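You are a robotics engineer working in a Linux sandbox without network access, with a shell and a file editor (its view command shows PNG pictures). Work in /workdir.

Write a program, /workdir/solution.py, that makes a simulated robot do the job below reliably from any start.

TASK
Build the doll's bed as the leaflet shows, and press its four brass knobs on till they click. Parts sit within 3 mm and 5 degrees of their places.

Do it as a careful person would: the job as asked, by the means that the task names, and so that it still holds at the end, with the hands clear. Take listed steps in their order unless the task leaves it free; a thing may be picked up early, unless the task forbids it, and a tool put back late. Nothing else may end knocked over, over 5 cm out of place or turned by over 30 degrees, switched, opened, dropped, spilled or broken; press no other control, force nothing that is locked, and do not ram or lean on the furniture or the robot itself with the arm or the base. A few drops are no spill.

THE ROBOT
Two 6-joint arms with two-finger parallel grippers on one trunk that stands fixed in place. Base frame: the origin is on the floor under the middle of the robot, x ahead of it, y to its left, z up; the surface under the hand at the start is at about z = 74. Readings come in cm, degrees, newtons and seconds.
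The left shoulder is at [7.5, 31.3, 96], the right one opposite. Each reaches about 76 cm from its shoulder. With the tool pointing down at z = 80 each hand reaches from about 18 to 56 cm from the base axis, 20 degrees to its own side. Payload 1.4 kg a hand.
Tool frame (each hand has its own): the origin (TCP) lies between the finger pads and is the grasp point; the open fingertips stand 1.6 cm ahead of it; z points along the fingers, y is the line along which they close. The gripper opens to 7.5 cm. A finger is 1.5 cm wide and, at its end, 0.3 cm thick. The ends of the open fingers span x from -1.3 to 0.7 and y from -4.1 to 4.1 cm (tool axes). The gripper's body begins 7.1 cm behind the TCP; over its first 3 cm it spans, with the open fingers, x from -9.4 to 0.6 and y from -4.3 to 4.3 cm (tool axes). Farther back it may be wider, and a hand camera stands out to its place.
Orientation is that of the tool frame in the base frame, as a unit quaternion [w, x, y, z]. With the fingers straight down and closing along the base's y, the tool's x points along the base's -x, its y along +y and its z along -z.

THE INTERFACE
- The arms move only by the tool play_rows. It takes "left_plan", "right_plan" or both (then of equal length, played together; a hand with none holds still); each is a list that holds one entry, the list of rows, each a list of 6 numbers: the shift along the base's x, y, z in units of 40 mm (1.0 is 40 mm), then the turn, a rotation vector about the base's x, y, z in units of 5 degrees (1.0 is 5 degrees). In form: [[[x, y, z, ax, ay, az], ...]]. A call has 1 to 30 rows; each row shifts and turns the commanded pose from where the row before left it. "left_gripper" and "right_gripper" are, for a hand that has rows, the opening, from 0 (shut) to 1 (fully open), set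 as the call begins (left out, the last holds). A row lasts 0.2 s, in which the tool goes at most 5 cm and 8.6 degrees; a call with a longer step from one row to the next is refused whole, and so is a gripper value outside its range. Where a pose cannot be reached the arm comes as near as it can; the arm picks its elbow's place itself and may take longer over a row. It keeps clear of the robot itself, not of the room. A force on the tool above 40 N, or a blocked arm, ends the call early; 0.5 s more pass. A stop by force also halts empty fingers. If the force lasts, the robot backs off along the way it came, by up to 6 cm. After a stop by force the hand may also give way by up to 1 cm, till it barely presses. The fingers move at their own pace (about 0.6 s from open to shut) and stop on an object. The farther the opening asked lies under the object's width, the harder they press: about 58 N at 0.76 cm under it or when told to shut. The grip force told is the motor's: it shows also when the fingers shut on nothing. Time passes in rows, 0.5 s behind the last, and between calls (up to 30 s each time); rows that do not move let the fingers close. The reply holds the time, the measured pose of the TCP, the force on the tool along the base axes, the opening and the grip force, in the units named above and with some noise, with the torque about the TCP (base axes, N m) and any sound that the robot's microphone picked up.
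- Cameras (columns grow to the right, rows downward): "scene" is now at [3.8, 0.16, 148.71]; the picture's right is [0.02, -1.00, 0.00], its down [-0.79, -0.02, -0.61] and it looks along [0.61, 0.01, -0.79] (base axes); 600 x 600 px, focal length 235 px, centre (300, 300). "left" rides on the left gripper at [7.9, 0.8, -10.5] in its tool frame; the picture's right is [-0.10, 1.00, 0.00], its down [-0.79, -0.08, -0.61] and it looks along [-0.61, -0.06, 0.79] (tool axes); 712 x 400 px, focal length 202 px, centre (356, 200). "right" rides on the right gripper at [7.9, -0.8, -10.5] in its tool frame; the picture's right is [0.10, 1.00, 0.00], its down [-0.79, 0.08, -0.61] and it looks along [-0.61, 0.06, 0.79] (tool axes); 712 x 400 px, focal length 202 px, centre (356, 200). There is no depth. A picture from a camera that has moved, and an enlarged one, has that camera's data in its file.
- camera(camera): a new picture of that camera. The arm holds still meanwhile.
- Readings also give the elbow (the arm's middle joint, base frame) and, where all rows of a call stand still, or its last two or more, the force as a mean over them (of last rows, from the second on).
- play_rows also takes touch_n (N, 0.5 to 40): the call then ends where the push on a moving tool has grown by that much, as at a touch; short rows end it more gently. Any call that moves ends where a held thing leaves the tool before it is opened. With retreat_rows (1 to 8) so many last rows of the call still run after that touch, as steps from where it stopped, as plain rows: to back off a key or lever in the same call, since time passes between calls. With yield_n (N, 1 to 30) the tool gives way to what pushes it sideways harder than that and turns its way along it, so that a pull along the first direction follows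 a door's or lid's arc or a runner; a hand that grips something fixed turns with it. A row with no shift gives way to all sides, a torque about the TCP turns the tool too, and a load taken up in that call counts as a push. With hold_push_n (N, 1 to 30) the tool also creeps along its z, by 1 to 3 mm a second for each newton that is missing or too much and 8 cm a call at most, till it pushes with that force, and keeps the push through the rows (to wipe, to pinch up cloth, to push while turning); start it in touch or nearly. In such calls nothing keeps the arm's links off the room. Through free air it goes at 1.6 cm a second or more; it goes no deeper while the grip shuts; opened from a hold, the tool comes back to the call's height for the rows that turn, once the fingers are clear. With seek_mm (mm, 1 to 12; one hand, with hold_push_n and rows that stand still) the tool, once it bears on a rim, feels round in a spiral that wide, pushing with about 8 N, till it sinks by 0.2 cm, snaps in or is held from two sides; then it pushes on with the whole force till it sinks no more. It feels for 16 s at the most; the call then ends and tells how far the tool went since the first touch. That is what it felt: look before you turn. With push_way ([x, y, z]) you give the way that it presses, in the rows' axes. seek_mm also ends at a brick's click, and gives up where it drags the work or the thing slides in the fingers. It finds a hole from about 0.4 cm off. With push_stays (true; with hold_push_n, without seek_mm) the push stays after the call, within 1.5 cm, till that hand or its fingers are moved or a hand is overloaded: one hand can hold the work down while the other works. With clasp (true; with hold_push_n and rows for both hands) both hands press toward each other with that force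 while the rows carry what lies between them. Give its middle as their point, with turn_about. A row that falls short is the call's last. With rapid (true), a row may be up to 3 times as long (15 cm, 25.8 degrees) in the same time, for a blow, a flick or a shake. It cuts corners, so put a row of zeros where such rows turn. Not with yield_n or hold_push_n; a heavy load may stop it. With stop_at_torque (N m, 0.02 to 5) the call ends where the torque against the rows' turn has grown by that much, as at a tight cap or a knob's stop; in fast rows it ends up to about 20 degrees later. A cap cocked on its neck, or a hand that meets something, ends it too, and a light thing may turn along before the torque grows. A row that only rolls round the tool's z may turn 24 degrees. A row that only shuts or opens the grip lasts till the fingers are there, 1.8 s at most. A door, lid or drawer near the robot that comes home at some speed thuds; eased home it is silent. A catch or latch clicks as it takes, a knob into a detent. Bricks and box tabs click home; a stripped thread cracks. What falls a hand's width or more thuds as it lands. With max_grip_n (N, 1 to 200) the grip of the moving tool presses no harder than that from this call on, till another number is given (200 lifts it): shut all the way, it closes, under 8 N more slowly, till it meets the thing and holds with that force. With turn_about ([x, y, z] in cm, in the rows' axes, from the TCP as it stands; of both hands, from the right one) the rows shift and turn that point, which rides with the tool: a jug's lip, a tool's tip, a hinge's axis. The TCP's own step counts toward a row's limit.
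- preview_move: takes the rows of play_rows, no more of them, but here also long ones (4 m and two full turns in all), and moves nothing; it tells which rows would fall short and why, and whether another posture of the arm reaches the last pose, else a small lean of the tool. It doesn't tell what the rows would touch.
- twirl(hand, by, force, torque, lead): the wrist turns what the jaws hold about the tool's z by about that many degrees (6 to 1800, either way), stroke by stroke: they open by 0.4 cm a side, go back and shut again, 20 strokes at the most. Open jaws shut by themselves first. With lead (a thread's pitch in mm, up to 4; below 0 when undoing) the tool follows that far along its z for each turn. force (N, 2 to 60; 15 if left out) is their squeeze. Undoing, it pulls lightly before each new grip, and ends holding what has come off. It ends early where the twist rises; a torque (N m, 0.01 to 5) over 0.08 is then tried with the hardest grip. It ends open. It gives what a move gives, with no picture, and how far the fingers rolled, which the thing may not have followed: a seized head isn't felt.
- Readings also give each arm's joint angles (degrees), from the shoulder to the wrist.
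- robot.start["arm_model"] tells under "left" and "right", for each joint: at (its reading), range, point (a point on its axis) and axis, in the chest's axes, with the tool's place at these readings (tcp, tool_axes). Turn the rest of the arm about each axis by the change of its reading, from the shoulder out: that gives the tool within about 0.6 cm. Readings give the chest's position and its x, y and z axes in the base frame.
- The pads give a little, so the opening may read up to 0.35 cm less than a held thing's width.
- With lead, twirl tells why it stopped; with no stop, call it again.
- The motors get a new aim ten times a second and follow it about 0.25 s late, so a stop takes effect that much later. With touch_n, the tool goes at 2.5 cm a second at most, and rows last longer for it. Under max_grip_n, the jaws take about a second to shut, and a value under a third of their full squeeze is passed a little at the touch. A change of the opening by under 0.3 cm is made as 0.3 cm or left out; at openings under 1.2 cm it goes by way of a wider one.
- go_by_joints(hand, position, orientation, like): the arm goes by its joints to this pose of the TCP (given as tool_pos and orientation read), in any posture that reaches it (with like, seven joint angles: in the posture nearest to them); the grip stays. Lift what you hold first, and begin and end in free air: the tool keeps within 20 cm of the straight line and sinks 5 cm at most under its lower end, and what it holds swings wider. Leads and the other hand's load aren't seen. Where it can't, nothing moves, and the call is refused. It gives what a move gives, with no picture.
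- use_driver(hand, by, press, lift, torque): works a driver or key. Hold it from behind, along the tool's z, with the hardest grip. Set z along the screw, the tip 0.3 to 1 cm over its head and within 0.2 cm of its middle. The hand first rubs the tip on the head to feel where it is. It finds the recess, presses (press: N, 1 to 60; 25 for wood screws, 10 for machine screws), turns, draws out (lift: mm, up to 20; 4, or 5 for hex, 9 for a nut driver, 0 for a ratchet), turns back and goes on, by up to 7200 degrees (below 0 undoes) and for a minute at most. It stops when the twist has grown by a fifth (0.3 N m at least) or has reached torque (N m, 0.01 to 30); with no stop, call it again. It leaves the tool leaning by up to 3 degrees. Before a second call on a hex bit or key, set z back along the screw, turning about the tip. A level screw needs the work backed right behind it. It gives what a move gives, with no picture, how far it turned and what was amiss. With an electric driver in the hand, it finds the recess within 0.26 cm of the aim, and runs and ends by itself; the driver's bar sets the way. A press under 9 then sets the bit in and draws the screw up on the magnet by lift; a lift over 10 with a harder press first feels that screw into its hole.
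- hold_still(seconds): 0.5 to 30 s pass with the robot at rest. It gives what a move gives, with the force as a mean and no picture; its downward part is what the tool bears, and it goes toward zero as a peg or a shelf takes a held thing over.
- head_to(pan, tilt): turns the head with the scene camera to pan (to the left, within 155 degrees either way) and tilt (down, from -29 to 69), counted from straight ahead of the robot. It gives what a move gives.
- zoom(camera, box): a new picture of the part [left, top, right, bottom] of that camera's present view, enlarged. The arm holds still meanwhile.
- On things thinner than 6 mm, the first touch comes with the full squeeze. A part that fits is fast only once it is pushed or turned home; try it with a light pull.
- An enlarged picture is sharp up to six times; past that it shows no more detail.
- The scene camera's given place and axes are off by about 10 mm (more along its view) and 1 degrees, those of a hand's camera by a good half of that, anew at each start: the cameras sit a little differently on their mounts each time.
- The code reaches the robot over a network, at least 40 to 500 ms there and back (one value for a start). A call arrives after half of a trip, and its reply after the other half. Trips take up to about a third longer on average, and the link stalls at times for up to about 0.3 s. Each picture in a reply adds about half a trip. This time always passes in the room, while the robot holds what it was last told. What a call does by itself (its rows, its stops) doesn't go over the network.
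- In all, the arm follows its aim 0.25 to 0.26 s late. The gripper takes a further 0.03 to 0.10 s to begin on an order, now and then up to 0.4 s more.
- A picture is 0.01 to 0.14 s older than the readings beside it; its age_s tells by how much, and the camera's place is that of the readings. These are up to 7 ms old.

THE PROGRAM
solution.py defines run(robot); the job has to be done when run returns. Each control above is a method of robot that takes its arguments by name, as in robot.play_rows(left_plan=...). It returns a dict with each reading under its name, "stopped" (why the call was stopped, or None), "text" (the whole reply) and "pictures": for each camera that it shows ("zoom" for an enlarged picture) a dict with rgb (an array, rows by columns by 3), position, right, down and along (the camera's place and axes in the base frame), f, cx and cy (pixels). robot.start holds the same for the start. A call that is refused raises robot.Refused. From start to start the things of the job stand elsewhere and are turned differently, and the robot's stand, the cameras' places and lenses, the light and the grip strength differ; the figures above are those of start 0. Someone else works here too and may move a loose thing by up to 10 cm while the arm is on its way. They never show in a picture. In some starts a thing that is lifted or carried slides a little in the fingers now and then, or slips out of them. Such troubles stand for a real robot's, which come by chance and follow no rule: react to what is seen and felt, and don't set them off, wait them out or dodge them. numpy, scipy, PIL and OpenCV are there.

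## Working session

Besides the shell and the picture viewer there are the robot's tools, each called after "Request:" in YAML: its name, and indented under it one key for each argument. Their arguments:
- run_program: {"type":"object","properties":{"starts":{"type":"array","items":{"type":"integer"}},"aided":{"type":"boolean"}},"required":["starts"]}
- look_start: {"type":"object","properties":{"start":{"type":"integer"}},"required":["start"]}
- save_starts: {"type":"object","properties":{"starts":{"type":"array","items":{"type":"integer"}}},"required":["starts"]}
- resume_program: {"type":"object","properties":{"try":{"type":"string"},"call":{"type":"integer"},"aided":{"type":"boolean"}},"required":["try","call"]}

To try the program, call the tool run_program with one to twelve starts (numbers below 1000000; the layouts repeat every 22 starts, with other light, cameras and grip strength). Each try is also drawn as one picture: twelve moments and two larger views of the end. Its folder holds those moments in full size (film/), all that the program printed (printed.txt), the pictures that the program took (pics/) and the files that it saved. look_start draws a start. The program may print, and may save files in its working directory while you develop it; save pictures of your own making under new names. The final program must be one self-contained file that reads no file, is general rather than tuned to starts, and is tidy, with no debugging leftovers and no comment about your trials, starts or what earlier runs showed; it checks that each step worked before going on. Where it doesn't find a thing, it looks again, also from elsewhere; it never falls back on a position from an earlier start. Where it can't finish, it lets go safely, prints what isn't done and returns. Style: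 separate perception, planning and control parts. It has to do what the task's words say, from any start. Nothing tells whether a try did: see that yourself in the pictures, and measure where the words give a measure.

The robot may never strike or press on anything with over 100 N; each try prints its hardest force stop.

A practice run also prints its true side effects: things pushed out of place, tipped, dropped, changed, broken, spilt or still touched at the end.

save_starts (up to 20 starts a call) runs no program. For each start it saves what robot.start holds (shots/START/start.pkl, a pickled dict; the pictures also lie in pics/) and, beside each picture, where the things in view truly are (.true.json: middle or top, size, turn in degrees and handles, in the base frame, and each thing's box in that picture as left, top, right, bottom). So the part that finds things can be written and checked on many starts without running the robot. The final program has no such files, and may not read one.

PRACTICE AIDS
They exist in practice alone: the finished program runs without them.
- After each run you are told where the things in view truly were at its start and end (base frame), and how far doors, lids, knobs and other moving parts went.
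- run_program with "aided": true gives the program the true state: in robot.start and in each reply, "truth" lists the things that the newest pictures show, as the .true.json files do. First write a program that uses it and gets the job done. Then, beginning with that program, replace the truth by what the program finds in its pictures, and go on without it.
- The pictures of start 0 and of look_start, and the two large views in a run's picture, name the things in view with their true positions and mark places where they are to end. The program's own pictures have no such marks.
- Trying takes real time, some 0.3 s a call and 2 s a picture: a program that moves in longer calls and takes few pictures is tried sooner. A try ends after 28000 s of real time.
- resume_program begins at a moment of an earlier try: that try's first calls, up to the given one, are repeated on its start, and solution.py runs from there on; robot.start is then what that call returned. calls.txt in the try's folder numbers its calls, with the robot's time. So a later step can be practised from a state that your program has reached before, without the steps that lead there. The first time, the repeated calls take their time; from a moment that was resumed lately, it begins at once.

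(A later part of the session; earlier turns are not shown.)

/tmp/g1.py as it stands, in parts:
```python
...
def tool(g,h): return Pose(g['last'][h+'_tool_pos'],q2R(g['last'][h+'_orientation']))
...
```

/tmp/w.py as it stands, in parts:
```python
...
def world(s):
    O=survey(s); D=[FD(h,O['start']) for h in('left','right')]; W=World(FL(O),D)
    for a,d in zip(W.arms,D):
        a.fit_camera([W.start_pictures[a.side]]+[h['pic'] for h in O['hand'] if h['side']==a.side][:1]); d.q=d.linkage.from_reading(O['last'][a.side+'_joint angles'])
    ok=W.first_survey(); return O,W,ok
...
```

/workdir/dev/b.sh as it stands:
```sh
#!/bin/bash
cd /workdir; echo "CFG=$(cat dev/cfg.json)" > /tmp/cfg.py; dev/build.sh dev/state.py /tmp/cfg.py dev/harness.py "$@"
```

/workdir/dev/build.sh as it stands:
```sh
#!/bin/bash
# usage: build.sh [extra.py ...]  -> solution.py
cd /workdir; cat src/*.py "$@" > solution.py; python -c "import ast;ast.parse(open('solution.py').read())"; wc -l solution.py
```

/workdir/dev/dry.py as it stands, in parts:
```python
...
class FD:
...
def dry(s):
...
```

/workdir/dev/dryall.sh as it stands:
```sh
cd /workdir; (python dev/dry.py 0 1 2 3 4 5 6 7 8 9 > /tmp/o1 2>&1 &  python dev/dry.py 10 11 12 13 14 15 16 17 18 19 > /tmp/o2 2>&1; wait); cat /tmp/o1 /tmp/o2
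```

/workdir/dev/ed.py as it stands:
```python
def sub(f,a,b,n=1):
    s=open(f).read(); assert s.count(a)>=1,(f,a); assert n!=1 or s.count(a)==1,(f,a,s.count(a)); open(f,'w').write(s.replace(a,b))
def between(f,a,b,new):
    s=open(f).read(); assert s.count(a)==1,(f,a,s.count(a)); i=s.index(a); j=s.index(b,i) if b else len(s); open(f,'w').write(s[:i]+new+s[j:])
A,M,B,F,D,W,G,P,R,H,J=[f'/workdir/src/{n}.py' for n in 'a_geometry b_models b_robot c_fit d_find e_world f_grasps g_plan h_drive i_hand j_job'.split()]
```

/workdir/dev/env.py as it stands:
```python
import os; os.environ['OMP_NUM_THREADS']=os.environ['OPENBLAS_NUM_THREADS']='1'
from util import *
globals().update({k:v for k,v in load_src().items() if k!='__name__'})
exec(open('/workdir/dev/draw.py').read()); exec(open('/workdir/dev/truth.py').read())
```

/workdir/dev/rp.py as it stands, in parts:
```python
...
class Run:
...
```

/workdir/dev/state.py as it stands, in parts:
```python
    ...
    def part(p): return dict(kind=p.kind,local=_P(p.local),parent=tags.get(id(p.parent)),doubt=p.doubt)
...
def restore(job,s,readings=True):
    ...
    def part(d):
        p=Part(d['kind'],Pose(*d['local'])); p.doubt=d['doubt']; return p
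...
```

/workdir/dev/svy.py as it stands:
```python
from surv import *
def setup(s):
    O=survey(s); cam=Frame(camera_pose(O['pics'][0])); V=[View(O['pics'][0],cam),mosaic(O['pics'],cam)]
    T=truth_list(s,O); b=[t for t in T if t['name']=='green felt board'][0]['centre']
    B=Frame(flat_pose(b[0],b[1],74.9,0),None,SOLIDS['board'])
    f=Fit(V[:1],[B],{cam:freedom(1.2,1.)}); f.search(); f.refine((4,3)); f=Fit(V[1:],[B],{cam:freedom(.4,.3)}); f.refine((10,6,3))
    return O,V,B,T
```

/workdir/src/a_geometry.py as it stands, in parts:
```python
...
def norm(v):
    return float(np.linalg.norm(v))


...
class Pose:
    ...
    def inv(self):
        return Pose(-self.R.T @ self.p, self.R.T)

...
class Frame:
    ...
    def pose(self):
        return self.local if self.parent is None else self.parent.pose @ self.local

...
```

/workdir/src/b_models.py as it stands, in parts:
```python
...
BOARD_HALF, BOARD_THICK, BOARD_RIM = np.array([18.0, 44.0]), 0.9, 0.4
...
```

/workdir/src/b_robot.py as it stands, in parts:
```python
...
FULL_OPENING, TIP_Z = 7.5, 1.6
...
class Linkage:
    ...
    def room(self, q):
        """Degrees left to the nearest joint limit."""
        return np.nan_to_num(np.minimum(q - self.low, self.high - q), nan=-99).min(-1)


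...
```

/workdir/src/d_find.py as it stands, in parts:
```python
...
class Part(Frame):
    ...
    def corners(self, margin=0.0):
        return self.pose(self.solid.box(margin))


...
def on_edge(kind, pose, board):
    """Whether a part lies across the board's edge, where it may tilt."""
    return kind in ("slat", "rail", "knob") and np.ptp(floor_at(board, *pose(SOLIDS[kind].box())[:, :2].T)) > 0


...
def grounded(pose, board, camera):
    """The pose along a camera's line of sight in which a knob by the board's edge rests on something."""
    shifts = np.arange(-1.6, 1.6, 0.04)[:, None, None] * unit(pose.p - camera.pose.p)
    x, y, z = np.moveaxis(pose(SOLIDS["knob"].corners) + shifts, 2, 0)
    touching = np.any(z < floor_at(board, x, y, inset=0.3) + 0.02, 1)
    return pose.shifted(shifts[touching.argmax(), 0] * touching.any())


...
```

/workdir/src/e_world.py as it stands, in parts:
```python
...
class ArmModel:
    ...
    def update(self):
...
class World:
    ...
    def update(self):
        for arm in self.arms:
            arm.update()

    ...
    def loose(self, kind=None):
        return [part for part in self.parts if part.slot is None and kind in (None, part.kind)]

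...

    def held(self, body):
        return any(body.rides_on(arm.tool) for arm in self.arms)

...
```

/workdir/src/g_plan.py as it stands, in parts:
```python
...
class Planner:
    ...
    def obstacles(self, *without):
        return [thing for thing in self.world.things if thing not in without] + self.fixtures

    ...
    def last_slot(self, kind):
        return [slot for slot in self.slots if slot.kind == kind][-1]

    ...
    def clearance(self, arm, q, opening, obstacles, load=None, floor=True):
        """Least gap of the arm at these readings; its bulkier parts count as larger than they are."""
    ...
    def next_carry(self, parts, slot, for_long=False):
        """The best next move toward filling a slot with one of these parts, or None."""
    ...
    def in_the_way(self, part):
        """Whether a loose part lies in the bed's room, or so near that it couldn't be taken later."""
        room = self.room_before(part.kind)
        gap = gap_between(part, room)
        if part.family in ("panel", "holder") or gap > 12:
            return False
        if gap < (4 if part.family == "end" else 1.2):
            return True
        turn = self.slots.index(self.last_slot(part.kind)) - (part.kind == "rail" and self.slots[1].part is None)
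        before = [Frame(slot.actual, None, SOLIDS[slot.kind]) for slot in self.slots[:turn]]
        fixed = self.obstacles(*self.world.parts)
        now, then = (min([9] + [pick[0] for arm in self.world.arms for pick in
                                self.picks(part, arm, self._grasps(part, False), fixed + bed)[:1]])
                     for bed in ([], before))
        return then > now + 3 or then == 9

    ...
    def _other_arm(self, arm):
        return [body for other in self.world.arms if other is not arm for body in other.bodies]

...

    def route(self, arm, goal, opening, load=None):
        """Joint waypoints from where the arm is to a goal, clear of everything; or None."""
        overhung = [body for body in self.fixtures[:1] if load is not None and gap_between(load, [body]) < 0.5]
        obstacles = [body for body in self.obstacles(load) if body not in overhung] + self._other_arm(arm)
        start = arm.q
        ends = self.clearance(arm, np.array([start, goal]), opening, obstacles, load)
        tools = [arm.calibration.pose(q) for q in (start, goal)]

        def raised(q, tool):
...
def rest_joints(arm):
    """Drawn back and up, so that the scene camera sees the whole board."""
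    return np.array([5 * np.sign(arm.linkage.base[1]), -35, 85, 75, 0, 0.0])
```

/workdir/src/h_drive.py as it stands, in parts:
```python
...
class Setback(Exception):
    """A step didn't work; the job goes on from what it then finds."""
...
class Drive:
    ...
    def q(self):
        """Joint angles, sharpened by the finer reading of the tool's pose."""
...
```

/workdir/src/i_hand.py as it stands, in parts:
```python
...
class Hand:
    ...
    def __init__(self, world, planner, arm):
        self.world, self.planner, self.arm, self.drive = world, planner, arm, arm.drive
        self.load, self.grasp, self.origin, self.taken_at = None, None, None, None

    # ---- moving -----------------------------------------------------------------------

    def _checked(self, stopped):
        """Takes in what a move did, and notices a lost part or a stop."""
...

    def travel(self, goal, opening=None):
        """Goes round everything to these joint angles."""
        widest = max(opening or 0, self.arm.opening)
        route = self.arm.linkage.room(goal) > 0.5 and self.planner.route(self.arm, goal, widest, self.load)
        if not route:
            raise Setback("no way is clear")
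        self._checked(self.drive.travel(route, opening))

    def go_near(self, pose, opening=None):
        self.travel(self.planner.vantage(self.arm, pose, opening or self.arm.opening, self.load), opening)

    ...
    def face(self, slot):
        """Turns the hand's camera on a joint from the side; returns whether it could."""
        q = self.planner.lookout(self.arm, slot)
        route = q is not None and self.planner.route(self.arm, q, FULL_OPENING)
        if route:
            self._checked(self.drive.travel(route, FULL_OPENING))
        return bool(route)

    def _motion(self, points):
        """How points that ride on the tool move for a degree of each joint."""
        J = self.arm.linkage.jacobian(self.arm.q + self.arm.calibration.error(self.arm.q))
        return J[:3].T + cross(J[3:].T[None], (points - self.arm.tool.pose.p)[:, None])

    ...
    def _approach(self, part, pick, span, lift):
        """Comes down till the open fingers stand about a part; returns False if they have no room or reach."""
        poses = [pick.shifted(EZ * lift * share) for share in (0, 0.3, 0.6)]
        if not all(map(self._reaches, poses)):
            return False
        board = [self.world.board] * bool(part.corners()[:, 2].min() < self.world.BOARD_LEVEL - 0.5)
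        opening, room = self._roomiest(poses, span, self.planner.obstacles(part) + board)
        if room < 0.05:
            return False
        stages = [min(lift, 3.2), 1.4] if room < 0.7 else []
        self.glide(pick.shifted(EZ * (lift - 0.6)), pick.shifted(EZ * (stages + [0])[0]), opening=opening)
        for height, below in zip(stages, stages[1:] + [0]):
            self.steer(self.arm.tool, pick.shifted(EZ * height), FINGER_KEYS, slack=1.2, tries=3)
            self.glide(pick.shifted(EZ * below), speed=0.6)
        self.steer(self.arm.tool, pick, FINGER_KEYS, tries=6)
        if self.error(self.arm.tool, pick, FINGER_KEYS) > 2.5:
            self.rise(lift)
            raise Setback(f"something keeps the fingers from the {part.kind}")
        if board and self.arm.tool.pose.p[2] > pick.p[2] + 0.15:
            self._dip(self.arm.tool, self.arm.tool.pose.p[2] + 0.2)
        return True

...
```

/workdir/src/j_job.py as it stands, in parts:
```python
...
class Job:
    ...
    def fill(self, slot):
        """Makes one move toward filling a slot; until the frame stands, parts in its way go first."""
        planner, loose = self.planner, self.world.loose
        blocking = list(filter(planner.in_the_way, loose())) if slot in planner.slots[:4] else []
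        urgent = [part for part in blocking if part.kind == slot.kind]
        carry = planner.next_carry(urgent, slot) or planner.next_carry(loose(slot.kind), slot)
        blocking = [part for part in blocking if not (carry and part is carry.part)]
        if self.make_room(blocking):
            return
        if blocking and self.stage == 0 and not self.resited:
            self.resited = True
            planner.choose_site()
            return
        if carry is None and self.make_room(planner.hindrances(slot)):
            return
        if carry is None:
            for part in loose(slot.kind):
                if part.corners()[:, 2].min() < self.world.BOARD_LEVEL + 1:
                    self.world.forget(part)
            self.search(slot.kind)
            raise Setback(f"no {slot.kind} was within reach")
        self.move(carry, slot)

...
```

```bash
cd /workdir; cat > dev/gnd.py <<'E'
import sys; sys.path.insert(0,'dev')
from rp import *
for d in sorted(glob.glob('runs/035_*')+glob.glob('runs/042_*')+glob.glob('runs/045_*')):
    r=Run(os.path.basename(d)); P=r.job.planner; W=r.W
    steps=[x for x in r.R if 'state' in x]
    restore(r.job,steps[0]['state']); n=int(d.split('start')[1])
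    for k in W.loose('knob'):
        if on_edge('knob',k.pose,W.board) or k.pose.p[2]<75.9:
            z0=k.pose.p[2]; k.local=grounded(k.pose,W.board,W.scene)
            w=P.in_the_way(k); c=P.next_carry([k],P.last_slot('knob'),for_long=True)
            print(n,'L%d'%(n%22),'start',W.board.pose.inv(k.pose.p)[:2].round(2),'z %.2f -> %.2f'%(z0,k.pose.p[2]),'t%.0f'%k.pose.tilt,'way' if w else '   ',c and round(c.cost,1))
    for x in r.R:
        if x['t']=='inspect':
            restore(r.job,x['after']); k=W.parts[-1]
            if k.kind=='knob' and on_edge('knob',k.pose,W.board):
                a=min(W.arms,key=lambda a:norm(a.tool.pose.p-k.pose.p))
                if norm(a.tool.pose.p-k.pose.p)<12:
                    g=grounded(k.pose,W.board,a.camera)
                    print('      close',W.board.pose.inv(k.pose.p)[:2].round(2),'z %.2f -> %.2f'%(k.pose.p[2],g.p[2]),'t%.0f'%k.pose.tilt)
E
python dev/gnd.py
```

```text
100 L12 start [-17.67   3.07] z 75.78 -> 75.99 t89 way 3.4
      close [-17.61   2.81] z 76.14 -> 76.00 t90
102 L14 start [  4.39 -48.2 ] z 75.10 -> 75.10 t89     3.5
      close [-16.51 -41.63] z 76.00 -> 76.00 t90
      close [-16.54 -41.63] z 76.10 -> 76.02 t90
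107 L19 start [ -6.56 -45.75] z 75.10 -> 75.10 t89     6.0
      close [-16.72 -40.69] z 76.21 -> 76.01 t90
89 L1 start [-19.58 -36.52] z 75.10 -> 75.10 t91     4.9
90 L2 start [-16.75  -6.47] z 76.00 -> 76.00 t91 way 3.3
92 L4 start [-20.21  -6.76] z 75.10 -> 75.10 t92     4.2
92 L4 start [-17.98 -18.  ] z 75.21 -> 75.99 t93 way 5.9
92 L4 start [-11.4  -46.09] z 75.10 -> 75.10 t89     3.6
      close [-17.58 -18.03] z 75.76 -> 76.01 t91
94 L6 start [-19.28 -37.76] z 74.83 -> 75.10 t88     6.9
94 L6 start [-18.26 -25.74] z 75.07 -> 75.75 t94 way 6.6
      close [-17.96 -25.8 ] z 75.82 -> 75.97 t92
      close [-19.32 -37.71] z 75.17 -> 75.09 t90
      close [-19.34 -37.7 ] z 75.24 -> 75.09 t89
95 L7 start [-20.19 -43.31] z 75.10 -> 75.10 t90     3.7
95 L7 start [-19.86 -20.41] z 74.79 -> 75.12 t92 way 7.7
95 L7 start [  2.12 -47.87] z 75.10 -> 75.10 t89     4.0
97 L9 start [ -5.33 -45.49] z 75.10 -> 75.10 t90     4.7
98 L10 start [-19.05 -24.51] z 75.02 -> 75.54 t67     4.0
98 L10 start [-18.86   2.88] z 74.50 -> 75.13 t93 way 10.9
98 L10 start [-19.31  -6.25] z 74.72 -> 75.09 t90 way 6.3
      close [-19.03 -24.59] z 75.35 -> 75.49 t69
      close [-19.22  -5.95] z 75.17 -> 75.13 t88
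      close [-19.13   2.94] z 75.06 -> 75.13 t85
99 L11 start [-19.76   7.85] z 75.10 -> 75.10 t91 way 4.8
99 L11 start [-17.7   -8.91] z 75.43 -> 75.98 t91 way 3.2
      close [-17.46  -8.98] z 75.93 -> 76.00 t90
110 L0 start [ -4.54 -46.84] z 75.10 -> 75.10 t162     5.0
111 L1 start [-19.34 -36.68] z 75.10 -> 75.10 t89     6.1
112 L2 start [-16.79  -6.55] z 76.00 -> 76.00 t92 way 3.3
115 L5 start [ -5.92 -46.12] z 75.10 -> 75.10 t92     4.6
118 L8 start [-18.75  -1.24] z 75.10 -> 75.14 t88 way 7.9
123 L13 start [-18.32  -1.59] z 75.28 -> 75.83 t93 way 3.4
123 L13 start [  4.75 -42.31] z 75.59 -> 76.05 t122     None
      close [-18.11  -1.18] z 76.08 -> 76.01 t91
127 L17 start [-11.63 -46.62] z 75.10 -> 75.10 t90     3.2
128 L18 start [-10.83 -46.52] z 75.10 -> 75.10 t90     3.2
131 L21 start [ -2.93 -43.64] z 75.58 -> 76.00 t89     4.3
      close [ -3.32 -43.81] z 75.97 -> 75.97 t94
      close [ -3.24 -43.79] z 76.11 -> 75.99 t93
132 L0 start [ -4.6  -46.85] z 75.10 -> 75.10 t162     5.1
133 L1 start [-19.65 -36.49] z 75.10 -> 75.10 t90     4.9
134 L2 start [-16.98  -6.79] z 76.00 -> 76.00 t91 way 3.3
      close [-16.77 -17.24] z 76.02 -> 75.98 t90
136 L4 start [-20.22  -6.74] z 75.10 -> 75.10 t91     4.1
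136 L4 start [-17.6  -17.78] z 75.14 -> 75.95 t94 way 5.8
136 L4 start [-11.42 -46.22] z 75.10 -> 75.10 t90     3.6
      close [-17.71 -17.79] z 76.09 -> 75.98 t91
137 L5 start [ -5.97 -46.08] z 75.10 -> 75.13 t93     4.7
138 L6 start [-19.27 -37.75] z 74.82 -> 75.09 t89     7.0
138 L6 start [-18.01 -25.88] z 74.97 -> 75.98 t92     6.9
      close [-19.29 -37.77] z 75.08 -> 75.11 t90
139 L7 start [-20.16 -43.4 ] z 75.10 -> 75.13 t88     3.8
139 L7 start [-19.86 -20.39] z 74.47 -> 75.12 t92 way 8.2
139 L7 start [  2.06 -47.89] z 75.10 -> 75.10 t89     3.9
140 L8 start [-18.79  -1.35] z 75.10 -> 75.10 t88 way 6.3
141 L9 start [ -5.4  -45.48] z 75.10 -> 75.10 t91     6.4
142 L10 start [-19.24   2.74] z 74.75 -> 75.16 t83 way 9.4
142 L10 start [-19.35  -6.24] z 74.60 -> 75.12 t89 way 6.5
142 L10 start [-19.03 -24.49] z 75.15 -> 75.69 t59     10.4
      close [-19.37  -5.92] z 74.84 -> 75.11 t91
      close [-19.06 -24.61] z 75.47 -> 75.47 t70
      close [-16.83 -35.92] z 76.04 -> 76.01 t90
      close [-19.07   2.85] z 75.04 -> 75.15 t85
      close [-19.1    2.82] z 74.98 -> 75.13 t86
```

```bash
cd /workdir; python - <<'E'
import sys; sys.path.insert(0,'dev')
from ed import *
sub(W,'''    def held(self, body):''','''    def off_felt(self, part):
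        return bool(part.corners()[:, 2].min() < self.BOARD_LEVEL - 0.5)

    def held(self, body):''')
sub(H,'''[self.world.board] * bool(part.corners()[:, 2].min() < self.world.BOARD_LEVEL - 0.5)''','''[self.world.board] * self.world.off_felt(part)''')
sub(P,'''        """Whether a loose part lies in the bed's room, or so near that it couldn't be taken later."""
''','''        """Whether a loose part lies in the bed's room, or couldn't be taken later, or might roll off the table."""
        if part.kind == "knob" and self.world.board.pose.inv(part.pose.p)[0] < 1 - BOARD_HALF[0]:
            return True
''')
sub(J,'''        blocking = list(filter(planner.in_the_way, loose())) if slot in planner.slots[:4] else []
''','''        blocking = sorted(filter(planner.in_the_way, loose() if slot in planner.slots[:4] else []),
                          key=self.world.off_felt)
''')
sub(P,'''    def route(self, arm, goal''','''    def passable(self, arm, path, load):
        """Whether the arm gets along joint waypoints without running into anything, however narrowly."""
        qs = np.vstack([np.linspace(a, b, 30) for a, b in zip([arm.q] + path, path)])
        return self.clearance(arm, qs, arm.opening, self.obstacles(load) + self._other_arm(arm), load).min() > -0.3

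    def route(self, arm, goal''')
between(H,'''    def travel(self, goal, opening=None):''','''    def go_near(''','''    def _take_route(self, goal, opening):
        """Goes round everything to these joint angles; returns whether there was a way."""
        widest = max(opening or 0, self.arm.opening)
        route = self.arm.linkage.room(goal) > 0.5 and self.planner.route(self.arm, goal, widest, self.load)
        if route:
            self.trail = route[::-1] + [self.arm.q]
            self._checked(self.drive.travel(route, opening))
        return bool(route)

    def travel(self, goal, opening=None):
        """Goes to these joint angles; out of a tight spot, it first goes back the way it came."""
        if self._take_route(goal, opening):
            return
        trail, self.trail = self.trail, []
        if not (trail and self.planner.passable(self.arm, trail, self.load)):
            raise Setback("no way is clear")
        self._checked(self.drive.travel(trail, None))
        self.travel(goal, opening)

''')
between(H,'''        route = q is not None and self.planner.route(self.arm, q, FULL_OPENING)''','''    def _motion(''','''        return q is not None and self._take_route(q, FULL_OPENING)

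''')
sub(H,'''None, None, None, None
''','''None, None, None, None
        self.trail = []
''')
E
cat src/h_drive.py
```

```text
# ======================================================================================
# Control: driving the soft joints
# ======================================================================================

class Setback(Exception):
    """A step didn't work; the job goes on from what it then finds."""


class Link:
    """The connection to the robot; keeps the newest readings and counts the knobs heard to snap on."""

    def __init__(self, robot):
        self.robot, self.readings, self.clicks = robot, dict(robot.start), 0

    def call(self, name, **arguments):
        try:
            reply = getattr(self.robot, name)(**arguments)
        except self.robot.Refused as refusal:
            raise Setback(f"{name} was refused: {refusal}") from refusal
        self.readings = {**self.readings, **reply}
        heard = " ".join(line for line in reply["text"].splitlines() if line.startswith("heard"))
        self.clicks += heard.count("snap") + heard.count("click") - heard.count("pop")
        return reply

    def picture(self, camera, box=None):
        if box is None:
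            return self.call("camera", camera=camera)["pictures"][camera]
        return self.call("zoom", camera=camera, box=[int(v) for v in box])["pictures"]["zoom"]


def eased(rows):
    """Shares of a way, one for each row, that begin and end slowly."""
    return (1 - np.cos(np.linspace(0, np.pi, max(1, int(np.ceil(rows))) + 1)[1:])) / 2


class Drive:
    """Moves one arm along joint paths.

    A joint moves only when its aim leads it by more than its friction, so the aim runs ahead by
    that much and is put back on the joint at the end, which keeps it from creeping on. Friction
    grows with the load and is uneven, so the leads are corrected by what each move falls short:
    a little for good, and more for as long as the joint stays near that angle.
    """

    FRICTION = np.array([0.6, 0.58, 0.7, 1.6, 1.26, 0.98])
    FRICTION_BY_LOAD = np.array([0, 0.96, 0.45, 0, 0, 0])
    DROOP = np.array([0, -0.35, -0.25, -0.1, 0, 0])
    SCATTER = np.array([0.1, 0.16, 0.36, 0.24, 0.13, 0.11])
    STIFFNESS = np.array([80, 80, 80, 10, 10, 10])  # N m per radian
    ROW_SHIFT, ROW_TURN = 4.6, 8.0
    OVER_FRICTION = 1.15

    def __init__(self, link, side):
        self.link, self.side = link, side
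        self.linkage = Linkage(link.readings["arm_model"][side], link.readings["chest position"])
        self.aim, self.adrift, self.plays = self.q, True, 0
        self.lasting, self.passing, self.learnt_at = np.zeros((2, 6)), np.zeros((2, 6)), self.q

    def reading(self, name):
        return self.link.readings[f"{self.side}_{name}"]

    def _kept(self, q):
        return np.exp(-np.abs(q - self.learnt_at) / 1.5)

    def leads(self, q):
        """By how much the aims have to lead at these angles: forward, and backward."""
        friction = self.FRICTION + self.FRICTION_BY_LOAD * np.abs(np.r_[0, self.linkage.levers(q), 0])
        return self.DROOP + [friction, -friction] + self.lasting + self._kept(q) * self.passing

    def idle(self, q):
        """The aims that leave the joints at rest at these angles."""
        return q + self.DROOP + self.lasting.mean(0)

    @property
    def q(self):
        """Joint angles, sharpened by the finer reading of the tool's pose."""
        q = self.linkage.from_reading(self.reading("joint angles"))
        w, x, y, z = self.reading("orientation")
        read = Pose(self.reading("tool_pos"), Rotation.from_quat([x, y, z, w]).as_matrix())
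        noise = np.r_[np.full(3, 0.012), np.full(3, 0.0009), np.full(6, 0.04)]
        rows = np.vstack([self.linkage.jacobian(q), np.eye(6)]) / noise[:, None]
        miss = np.r_[self.linkage.pose(q).twist_to(read), np.zeros(6)] / noise
        return q + np.linalg.lstsq(rows, miss, rcond=None)[0]

    def anchor(self, q):
        """Sets the aim outright; returns False if the robot refuses that and it stays as it was."""
        pose = self.linkage.pose(q)
        x, y, z, w = Rotation.from_matrix(pose.R).as_quat().tolist()
        self.plays = 0
        try:
            self.link.call("go_by_joints", hand=self.side, position=pose.p.tolist(), orientation=[w, x, y, z],
                           like=[float(angle) for angle in self.reading("joint angles")])
        except Setback:
            return False
        self.aim, self.adrift = np.array(q, float), False
        return True

    def refresh(self):
        """Rids the aim of the small errors that rows add up to."""
        if self.plays > 15:
            self.anchor(self.idle(self.q))

    def _rows_needed(self, a, b):
        shift, turn = self.linkage.pose(a).gap_to(self.linkage.pose(b))
        return max(shift / self.ROW_SHIFT, turn / self.ROW_TURN, np.abs(b - a).max() / 12)

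    def play(self, aims, opening=None, **options):
        """Plays joint aims as rows; returns why the arm stopped short, or None."""
        chain = [self.aim]
        for aim in np.clip(aims, self.linkage.low + 0.3, self.linkage.high - 0.3):
            count = max(1, int(np.ceil(self._rows_needed(chain[-1], aim))))
            chain.extend(np.linspace(chain[-1], aim, count + 1)[1:])
        poses = [self.linkage.pose(aim) for aim in chain]
        twists = np.array([a.twist_to(b) for a, b in zip(poses, poses[1:])])
        rows = np.c_[twists[:, :3] / 4, np.degrees(twists[:, 3:]) / 5]
        if opening is not None:
            options[f"{self.side}_gripper"] = float(np.clip(opening / FULL_OPENING, 0, 1))
        for begin in range(0, len(rows), 30):
            part = rows[begin:begin + 30]
            reply = self.link.call("play_rows", **{f"{self.side}_plan": [part.tolist()]}, **options)
            self.aim, self.plays = chain[begin + len(part)], self.plays + 1
            if reply["stopped"] or "out of reach" in reply["text"]:
                self.aim, self.adrift = self.q, True
                return reply["stopped"] or "a pose was out of reach"
        return None

    def grip(self, opening):
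        return self.play([self.aim], opening)

    def follow(self, path, opening=None, adapt=True):
        """Goes through joint angles, one set for each row."""
        start = turning = self.q
        aims, ways = [], np.zeros(6)
        for q in path:
            moving = np.abs(q - turning) > 0.03
            ways, turning = np.where(moving, np.sign(q - turning), ways), np.where(moving, q, turning)
            aims.append(np.select([ways > 0, ways < 0], list(q + self.leads(q)), self.idle(q)))
        stopped = self.play(aims + aims[-1:] + [self.idle(path[-1])], opening)
        if adapt and not stopped:
            self._adapt(ways, path[-1], np.abs(self.q - start) < 0.08)
        return stopped

    def _adapt(self, ways, goal, stuck):
        short, used = np.clip(goal - self.q, -0.6, 0.6), np.array([ways > 0, ways < 0])
        gain = np.where(stuck, 0.95 * used, 0.6 * used + 0.2 * used[::-1])
        self.passing = np.clip(self._kept(goal) * self.passing + gain * short, -0.9, 0.9)
        self.lasting = np.clip(self.lasting + 0.06 * used * ~stuck * short, -0.5, 0.5)
        self.learnt_at = goal

    def travel(self, waypoints, opening=None):
        """Goes straight, by the joints, from waypoint to waypoint."""
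        if self.adrift:
            self.anchor(self.q - (0, 3, 0, 0, 0, 0))
        legs = zip([self.q] + waypoints, waypoints)
        path = [a + share * (b - a) for a, b in legs for share in eased(self._rows_needed(a, b) / 0.62)]
        stopped = self.follow(path, opening)
        if not stopped:
            self.refresh()
        return stopped

    def bearing(self, q, force, torque):
        """The aims with which the tool, held at these angles, exerts a force and a torque."""
        torques = np.degrees(np.r_[force / 100, torque] @ self.linkage.jacobian(q))
        return self.idle(q) + np.degrees(torques / self.STIFFNESS)

    def _push(self, aims, newtons, **options):
        """Plays the aims of a push; returns whether the robot has given it up."""
        stopped = self.play(aims, **options)
        if self.reading("contact_force")[2] < newtons - 13:  # under the load the robot has dropped the aim
            self.aim, stopped = self.q, True
        return bool(stopped)

    def _ease_off(self):
        if not self.anchor(self.idle(self.q)):
            self.play([self.idle(self.q)])

    def bear_down(self, forces, surges, rocking):
        """Pushes down with one force after another till a click is heard, then eases off.

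        A push that is a little askew jams, so meanwhile the tool rocks with a torque that goes round.
        The arm keeps up the greatest forces only for a moment, so those come last, as single surges.
        """
        q, clicks = self.q, self.link.clicks
        torques = [rot(EZ, 60 * k) @ rocking + 0.4 * (-1) ** k * EZ for k in range(6)] + [np.zeros(3)]
        stopped = self.play([self.bearing(q, -forces[0] * EZ, torques[-1])])
        for newtons in forces:
            if stopped or self.link.clicks > clicks:
                break
            aims = [self.bearing(q, -self.OVER_FRICTION * newtons * EZ, torque) for torque in torques]
            stopped = self._push(np.repeat(aims, 2, 0), newtons, hold_push_n=newtons, push_way=[0, 0, -1])
        for newtons in surges:
            if self.link.clicks > clicks:
                break
            self._ease_off()
            self._push([self.bearing(q, -newtons * EZ, torques[-1])], newtons)
        self._ease_off()
```

```bash
cd /workdir; python - <<'E'
import sys; sys.path.insert(0,'dev')
from ed import *
sub(H,'''        trail, self.trail = self.trail, []
        if not (trail and self.planner.passable(self.arm, trail, self.load)):
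            raise Setback("no way is clear")
        self._checked(self.drive.travel(trail, None))
''','''        stuck = not self.planner.route(self.arm, rest_joints(self.arm), self.arm.opening, self.load)
        if not (stuck and self.trail and self.planner.passable(self.arm, self.trail, self.load)):
            raise Setback("no way is clear")
        trail, self.trail = self.trail, []
        self._checked(self.drive.travel(trail))
''')
E
bash dev/b.sh; cat > /tmp/t.py <<'E'
import sys; sys.path.insert(0,'dev')
from rp import *
r=Run('045_start142')
steps=[x for x in r.R if 'state' in x]
s=[x for x in steps if x['n']==1002][-1]
restore(r.job,s['state']); P=r.job.planner; W=r.W; a=W.arms[1]
q0=a.q.copy()
restore(r.job,steps[-1]['state']); q1=a.q.copy()
restore(r.job,s['state']); route=P.route(a,q1,5.2); print(np.round(route))
restore(r.job,steps[-1]['state']); tr=route[::-1]+[q0]
qs = np.vstack([np.linspace(x, b, 30) for x, b in zip([a.q] + tr, tr)])
print(P.passable(a,tr,None), P.clearance(a,qs,a.opening,P.obstacles()).min())
E
python /tmp/t.py; bash dev/dryall.sh | cut -c1-200
```

```text
3414 solution.py
[[ 49.  14. 121.  44.   9. -49.]
 [ 58.  24. 114.  40.  18. -53.]
 [ 58.  29. 114.  38.  18. -55.]]
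True 0.5849255561828612
0 n15 y-5 4s ckR4 ckR3 ckR5 eL1 eR2 _L4 rR1/1 rL2/0 sL1 sL3 sL2 sL1 _L5 sL1 pR1 pR0 kR1/1 kR1/0 kR1/0 _R4 kR1/0 = 21 12s
1 n15 y-6 4s ckR4 ckR5 ckR4 eL2 eR1 _L5 rR2/1 rL3/0 sL1 _L5 sR2 sL1 sL2 sL9~ pR2 pR1 kR1/5 kR2/1 kR1/0 kR1/0 = 20 13s
2 n15 y-6 4s ckR4 ckR3 ckR4 ckR4 eL2 eR2 _L5 rR2/1 rL3/0 sL1 _L5 sR2 sL1 sL2 sL3 pR2 pR1 kR1/5 kR1/1 kR1/0 kR1/0 = 21 13s
3 n15 y-2 4s csL4 csL6 ckR6 ckR4 eL2 eR3 _L5 rR2/1 rL2/0 sL1 sL2 sL1 sL2 sL6~ pR2 pR1 kR4/3 kR2/1 kR1/0 kR1/0 = 20 13s
4 n15 y-12 4s csR4 ckR5 ckR6 eL2 eR1 rR2/0 rL3/0 sL1 sR1 sL1 sL3 sL2 pR1 pR0 kR3/3 kR1/0 kR1/0 _R5 kR1/0 = 19 13s
5 n15 y6 3s csL5 ckR4 ckL5 eL1 eL2 rL2/1 rL1/0 sL1 sL1 sL1 sL1 sL2 ckL5 pR3 pR1 kL1/0 kR1/1 kL2/0 kL1/0 = 19 11s
6 n15 y2 4s ckR4 ckR7 ckL5 csL7 ckR10~ eL1 eR2 rL2/1 rL6~/0 sL1 sL1 sL1 sL1 sL1 pR2 pR0 kL1/1 kR1/0 kR1/0 kR1/0 = 20 14s
7 n15 y-6 4s csR4 ckL5 ckR8 ckR6 eL1 eR1 rR1/0 rL2/0 sL1 sR1 sL1 sL1 sL6~ pR1 pR0 kL1/2 kR1/0 kR1/0 kR1/0 = 19 12s
8 n14 y2 3s crR4 csR4 csR6 csL7 ckR6 csL8~ eR3 eR1 rR2/1 rR1/0 sL1 sR0 sL1 sR1 sL2 pR3 pR1 kR2/1 kR1/1 kR1/0 = 20 12s
9 n15 y0 3s csL5 ckR7~ ckR4 eL2 eR1 _L5 rR2/1 rL2/0 sL1 sL2 sL1 sL1 sL2 pR2 pR1 kR3/2 kR1/2 kR3/0 _R5 kR1/0 = 20 11s
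10 n15 y-12 3s ceR4 ckR7 ckR4 ckR8 eL2 eR1 rR2/0 rL3/0 sL1 _L3 sR1 sL1 _L4 sR1 sL5~ pR1 pR0 kR1/3 kR1/0 kR1/0 _R5 kR1/0 = 22 15s
11 n15 y0 3s ckL4 ckR4 ckR4 ckL6 eL1 eR3 rL3/1 rL1/0 sL1 sL1 sL1 sL1 sL6~ pR2 pR0 kL1/1 kR1/0 kL1/0 kR1/0 = 19 11s
12 n15 y-8 4s csL5 ckR9~ ckR6 ckL5 eL2 eR1 _L5 rR1/1 rL4/0 sL1 _L5 sR2 sL1 sL2 sL6 pR2 pR0 kL1/5 kR1/1 kR1/0 _R3 kR1/0 = 22 14s
13 n15 y-12 4s csR3 ckR4 ckR6 ckL5 eL2 eR1 rR2/0 rL3/0 sL1 sR0 sL1 sL3 sL5~ pR1 pR0 kR1/3 _R3 kR1/0 kL1/0 _R4 kR0/0 = 21 13s
14 n15 y2 3s csL4 ckR5 ckR5 eL2 eR2 _L5 rR2/2 rL2/0 sL1 sL1 sL1 sL1 sL2 pR3 pR1 kR1/2 kR1/2 _R4 kR1/0 _R4 kR1/0 = 21 11s
15 n15 y4 4s crR5 csL7 csL11~ csR7 eL2 eR1 rR2/1 rR1/0 sL0 sR0 sL0 sL1 sL1 pR3 pR0 kR2/1 kR1/1 kR3/0 kR1/0 = 19 12s
16 n14 y-16 3s ckR3 ckR3 ckR4 eR2 eR1 rR1/0 rR1/0 sL1 sR2 sL1 _L4 sR1 sL6~ pR1 pR1 kR1/3 kR1/0 _R4 kR1/0 = 19 10s
17 n15 y-2 4s ckR4 ckR3 eL2 eR2 _L5 rR2/1 rL2/0 sL1 sL2 sL1 sL1 sL2 pR2 pR0 kR1/3 kR1/1 kR2/0 kR2/0 = 18 11s
18 n15 y2 4s csL6 ckR3 ckR5 eL2 eR2 _L5 rR2/2 rL2/0 sL1 sL1 sL1 sL1 sL6~ pR3 pR1 kR4/2 kR1/2 kR2/0 _R5 kR1/0 = 20 12s
19 n15 y0 4s ckR4 ckR4 ckL5 eL2 eR2 _L5 rR2/1 _L5 rL1/0 sL1 sL2 sL1 sL2 sL4 pR2 pR1 kL1/2 kR1/2 kR3/0 _R5 kR1/0 = 21 11s
```

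```bash
cd /workdir; cp -r src bak/src_046; cat > dev/dry2.py <<'E'
import sys; sys.path.insert(0,'/workdir/dev')
import dry as DR
from rp import *
def world(name):
    r=Run(name); steps=[x for x in r.R if 'state' in x]; restore(r.job,steps[0]['state']); W=r.W
    for a in W.arms:
        a.drive=DR.FD(a.side,r.st); a.drive.q=rest_joints(a)
    W.update()
    for k in W.loose('knob'):
        if on_edge('knob',k.pose,W.board): k.local=grounded(k.pose,W.board,W.scene)
    return W
DR.true_world=world
for d in sorted(sum((glob.glob('/workdir/runs/'+p) for p in sys.argv[1:]),[])):
    DR.dry(os.path.basename(d)); sys.stdout.flush()
E
(nice python dev/dry2.py '035_*' '042_*' '045_*' > /tmp/dry2.txt 2>&1 &) ; sleep 25; cat /tmp/dry2.txt
```

```text
035_start100 n15 y-9 4s csL6 ckR3 ckR9 ckR9~ eL2 eR1 _L5 rR1/1 rL4/0 sL1 _L5 sR2 sL1 sL3 sL6 pR2 pR1 kR1/5 kR1/1 kR1/0 kR1/0 = 21 14s
035_start102 n15 y3 3s csL4 ckR4 ckR6 eL2 eR2 _L5 rR2/1 rL2/0 sL1 sL1 sL1 sL1 sL2 pR3 pR1 kR2/2 kR1/2 kR2/0 _R4 kR0/0 = 20 10s
```

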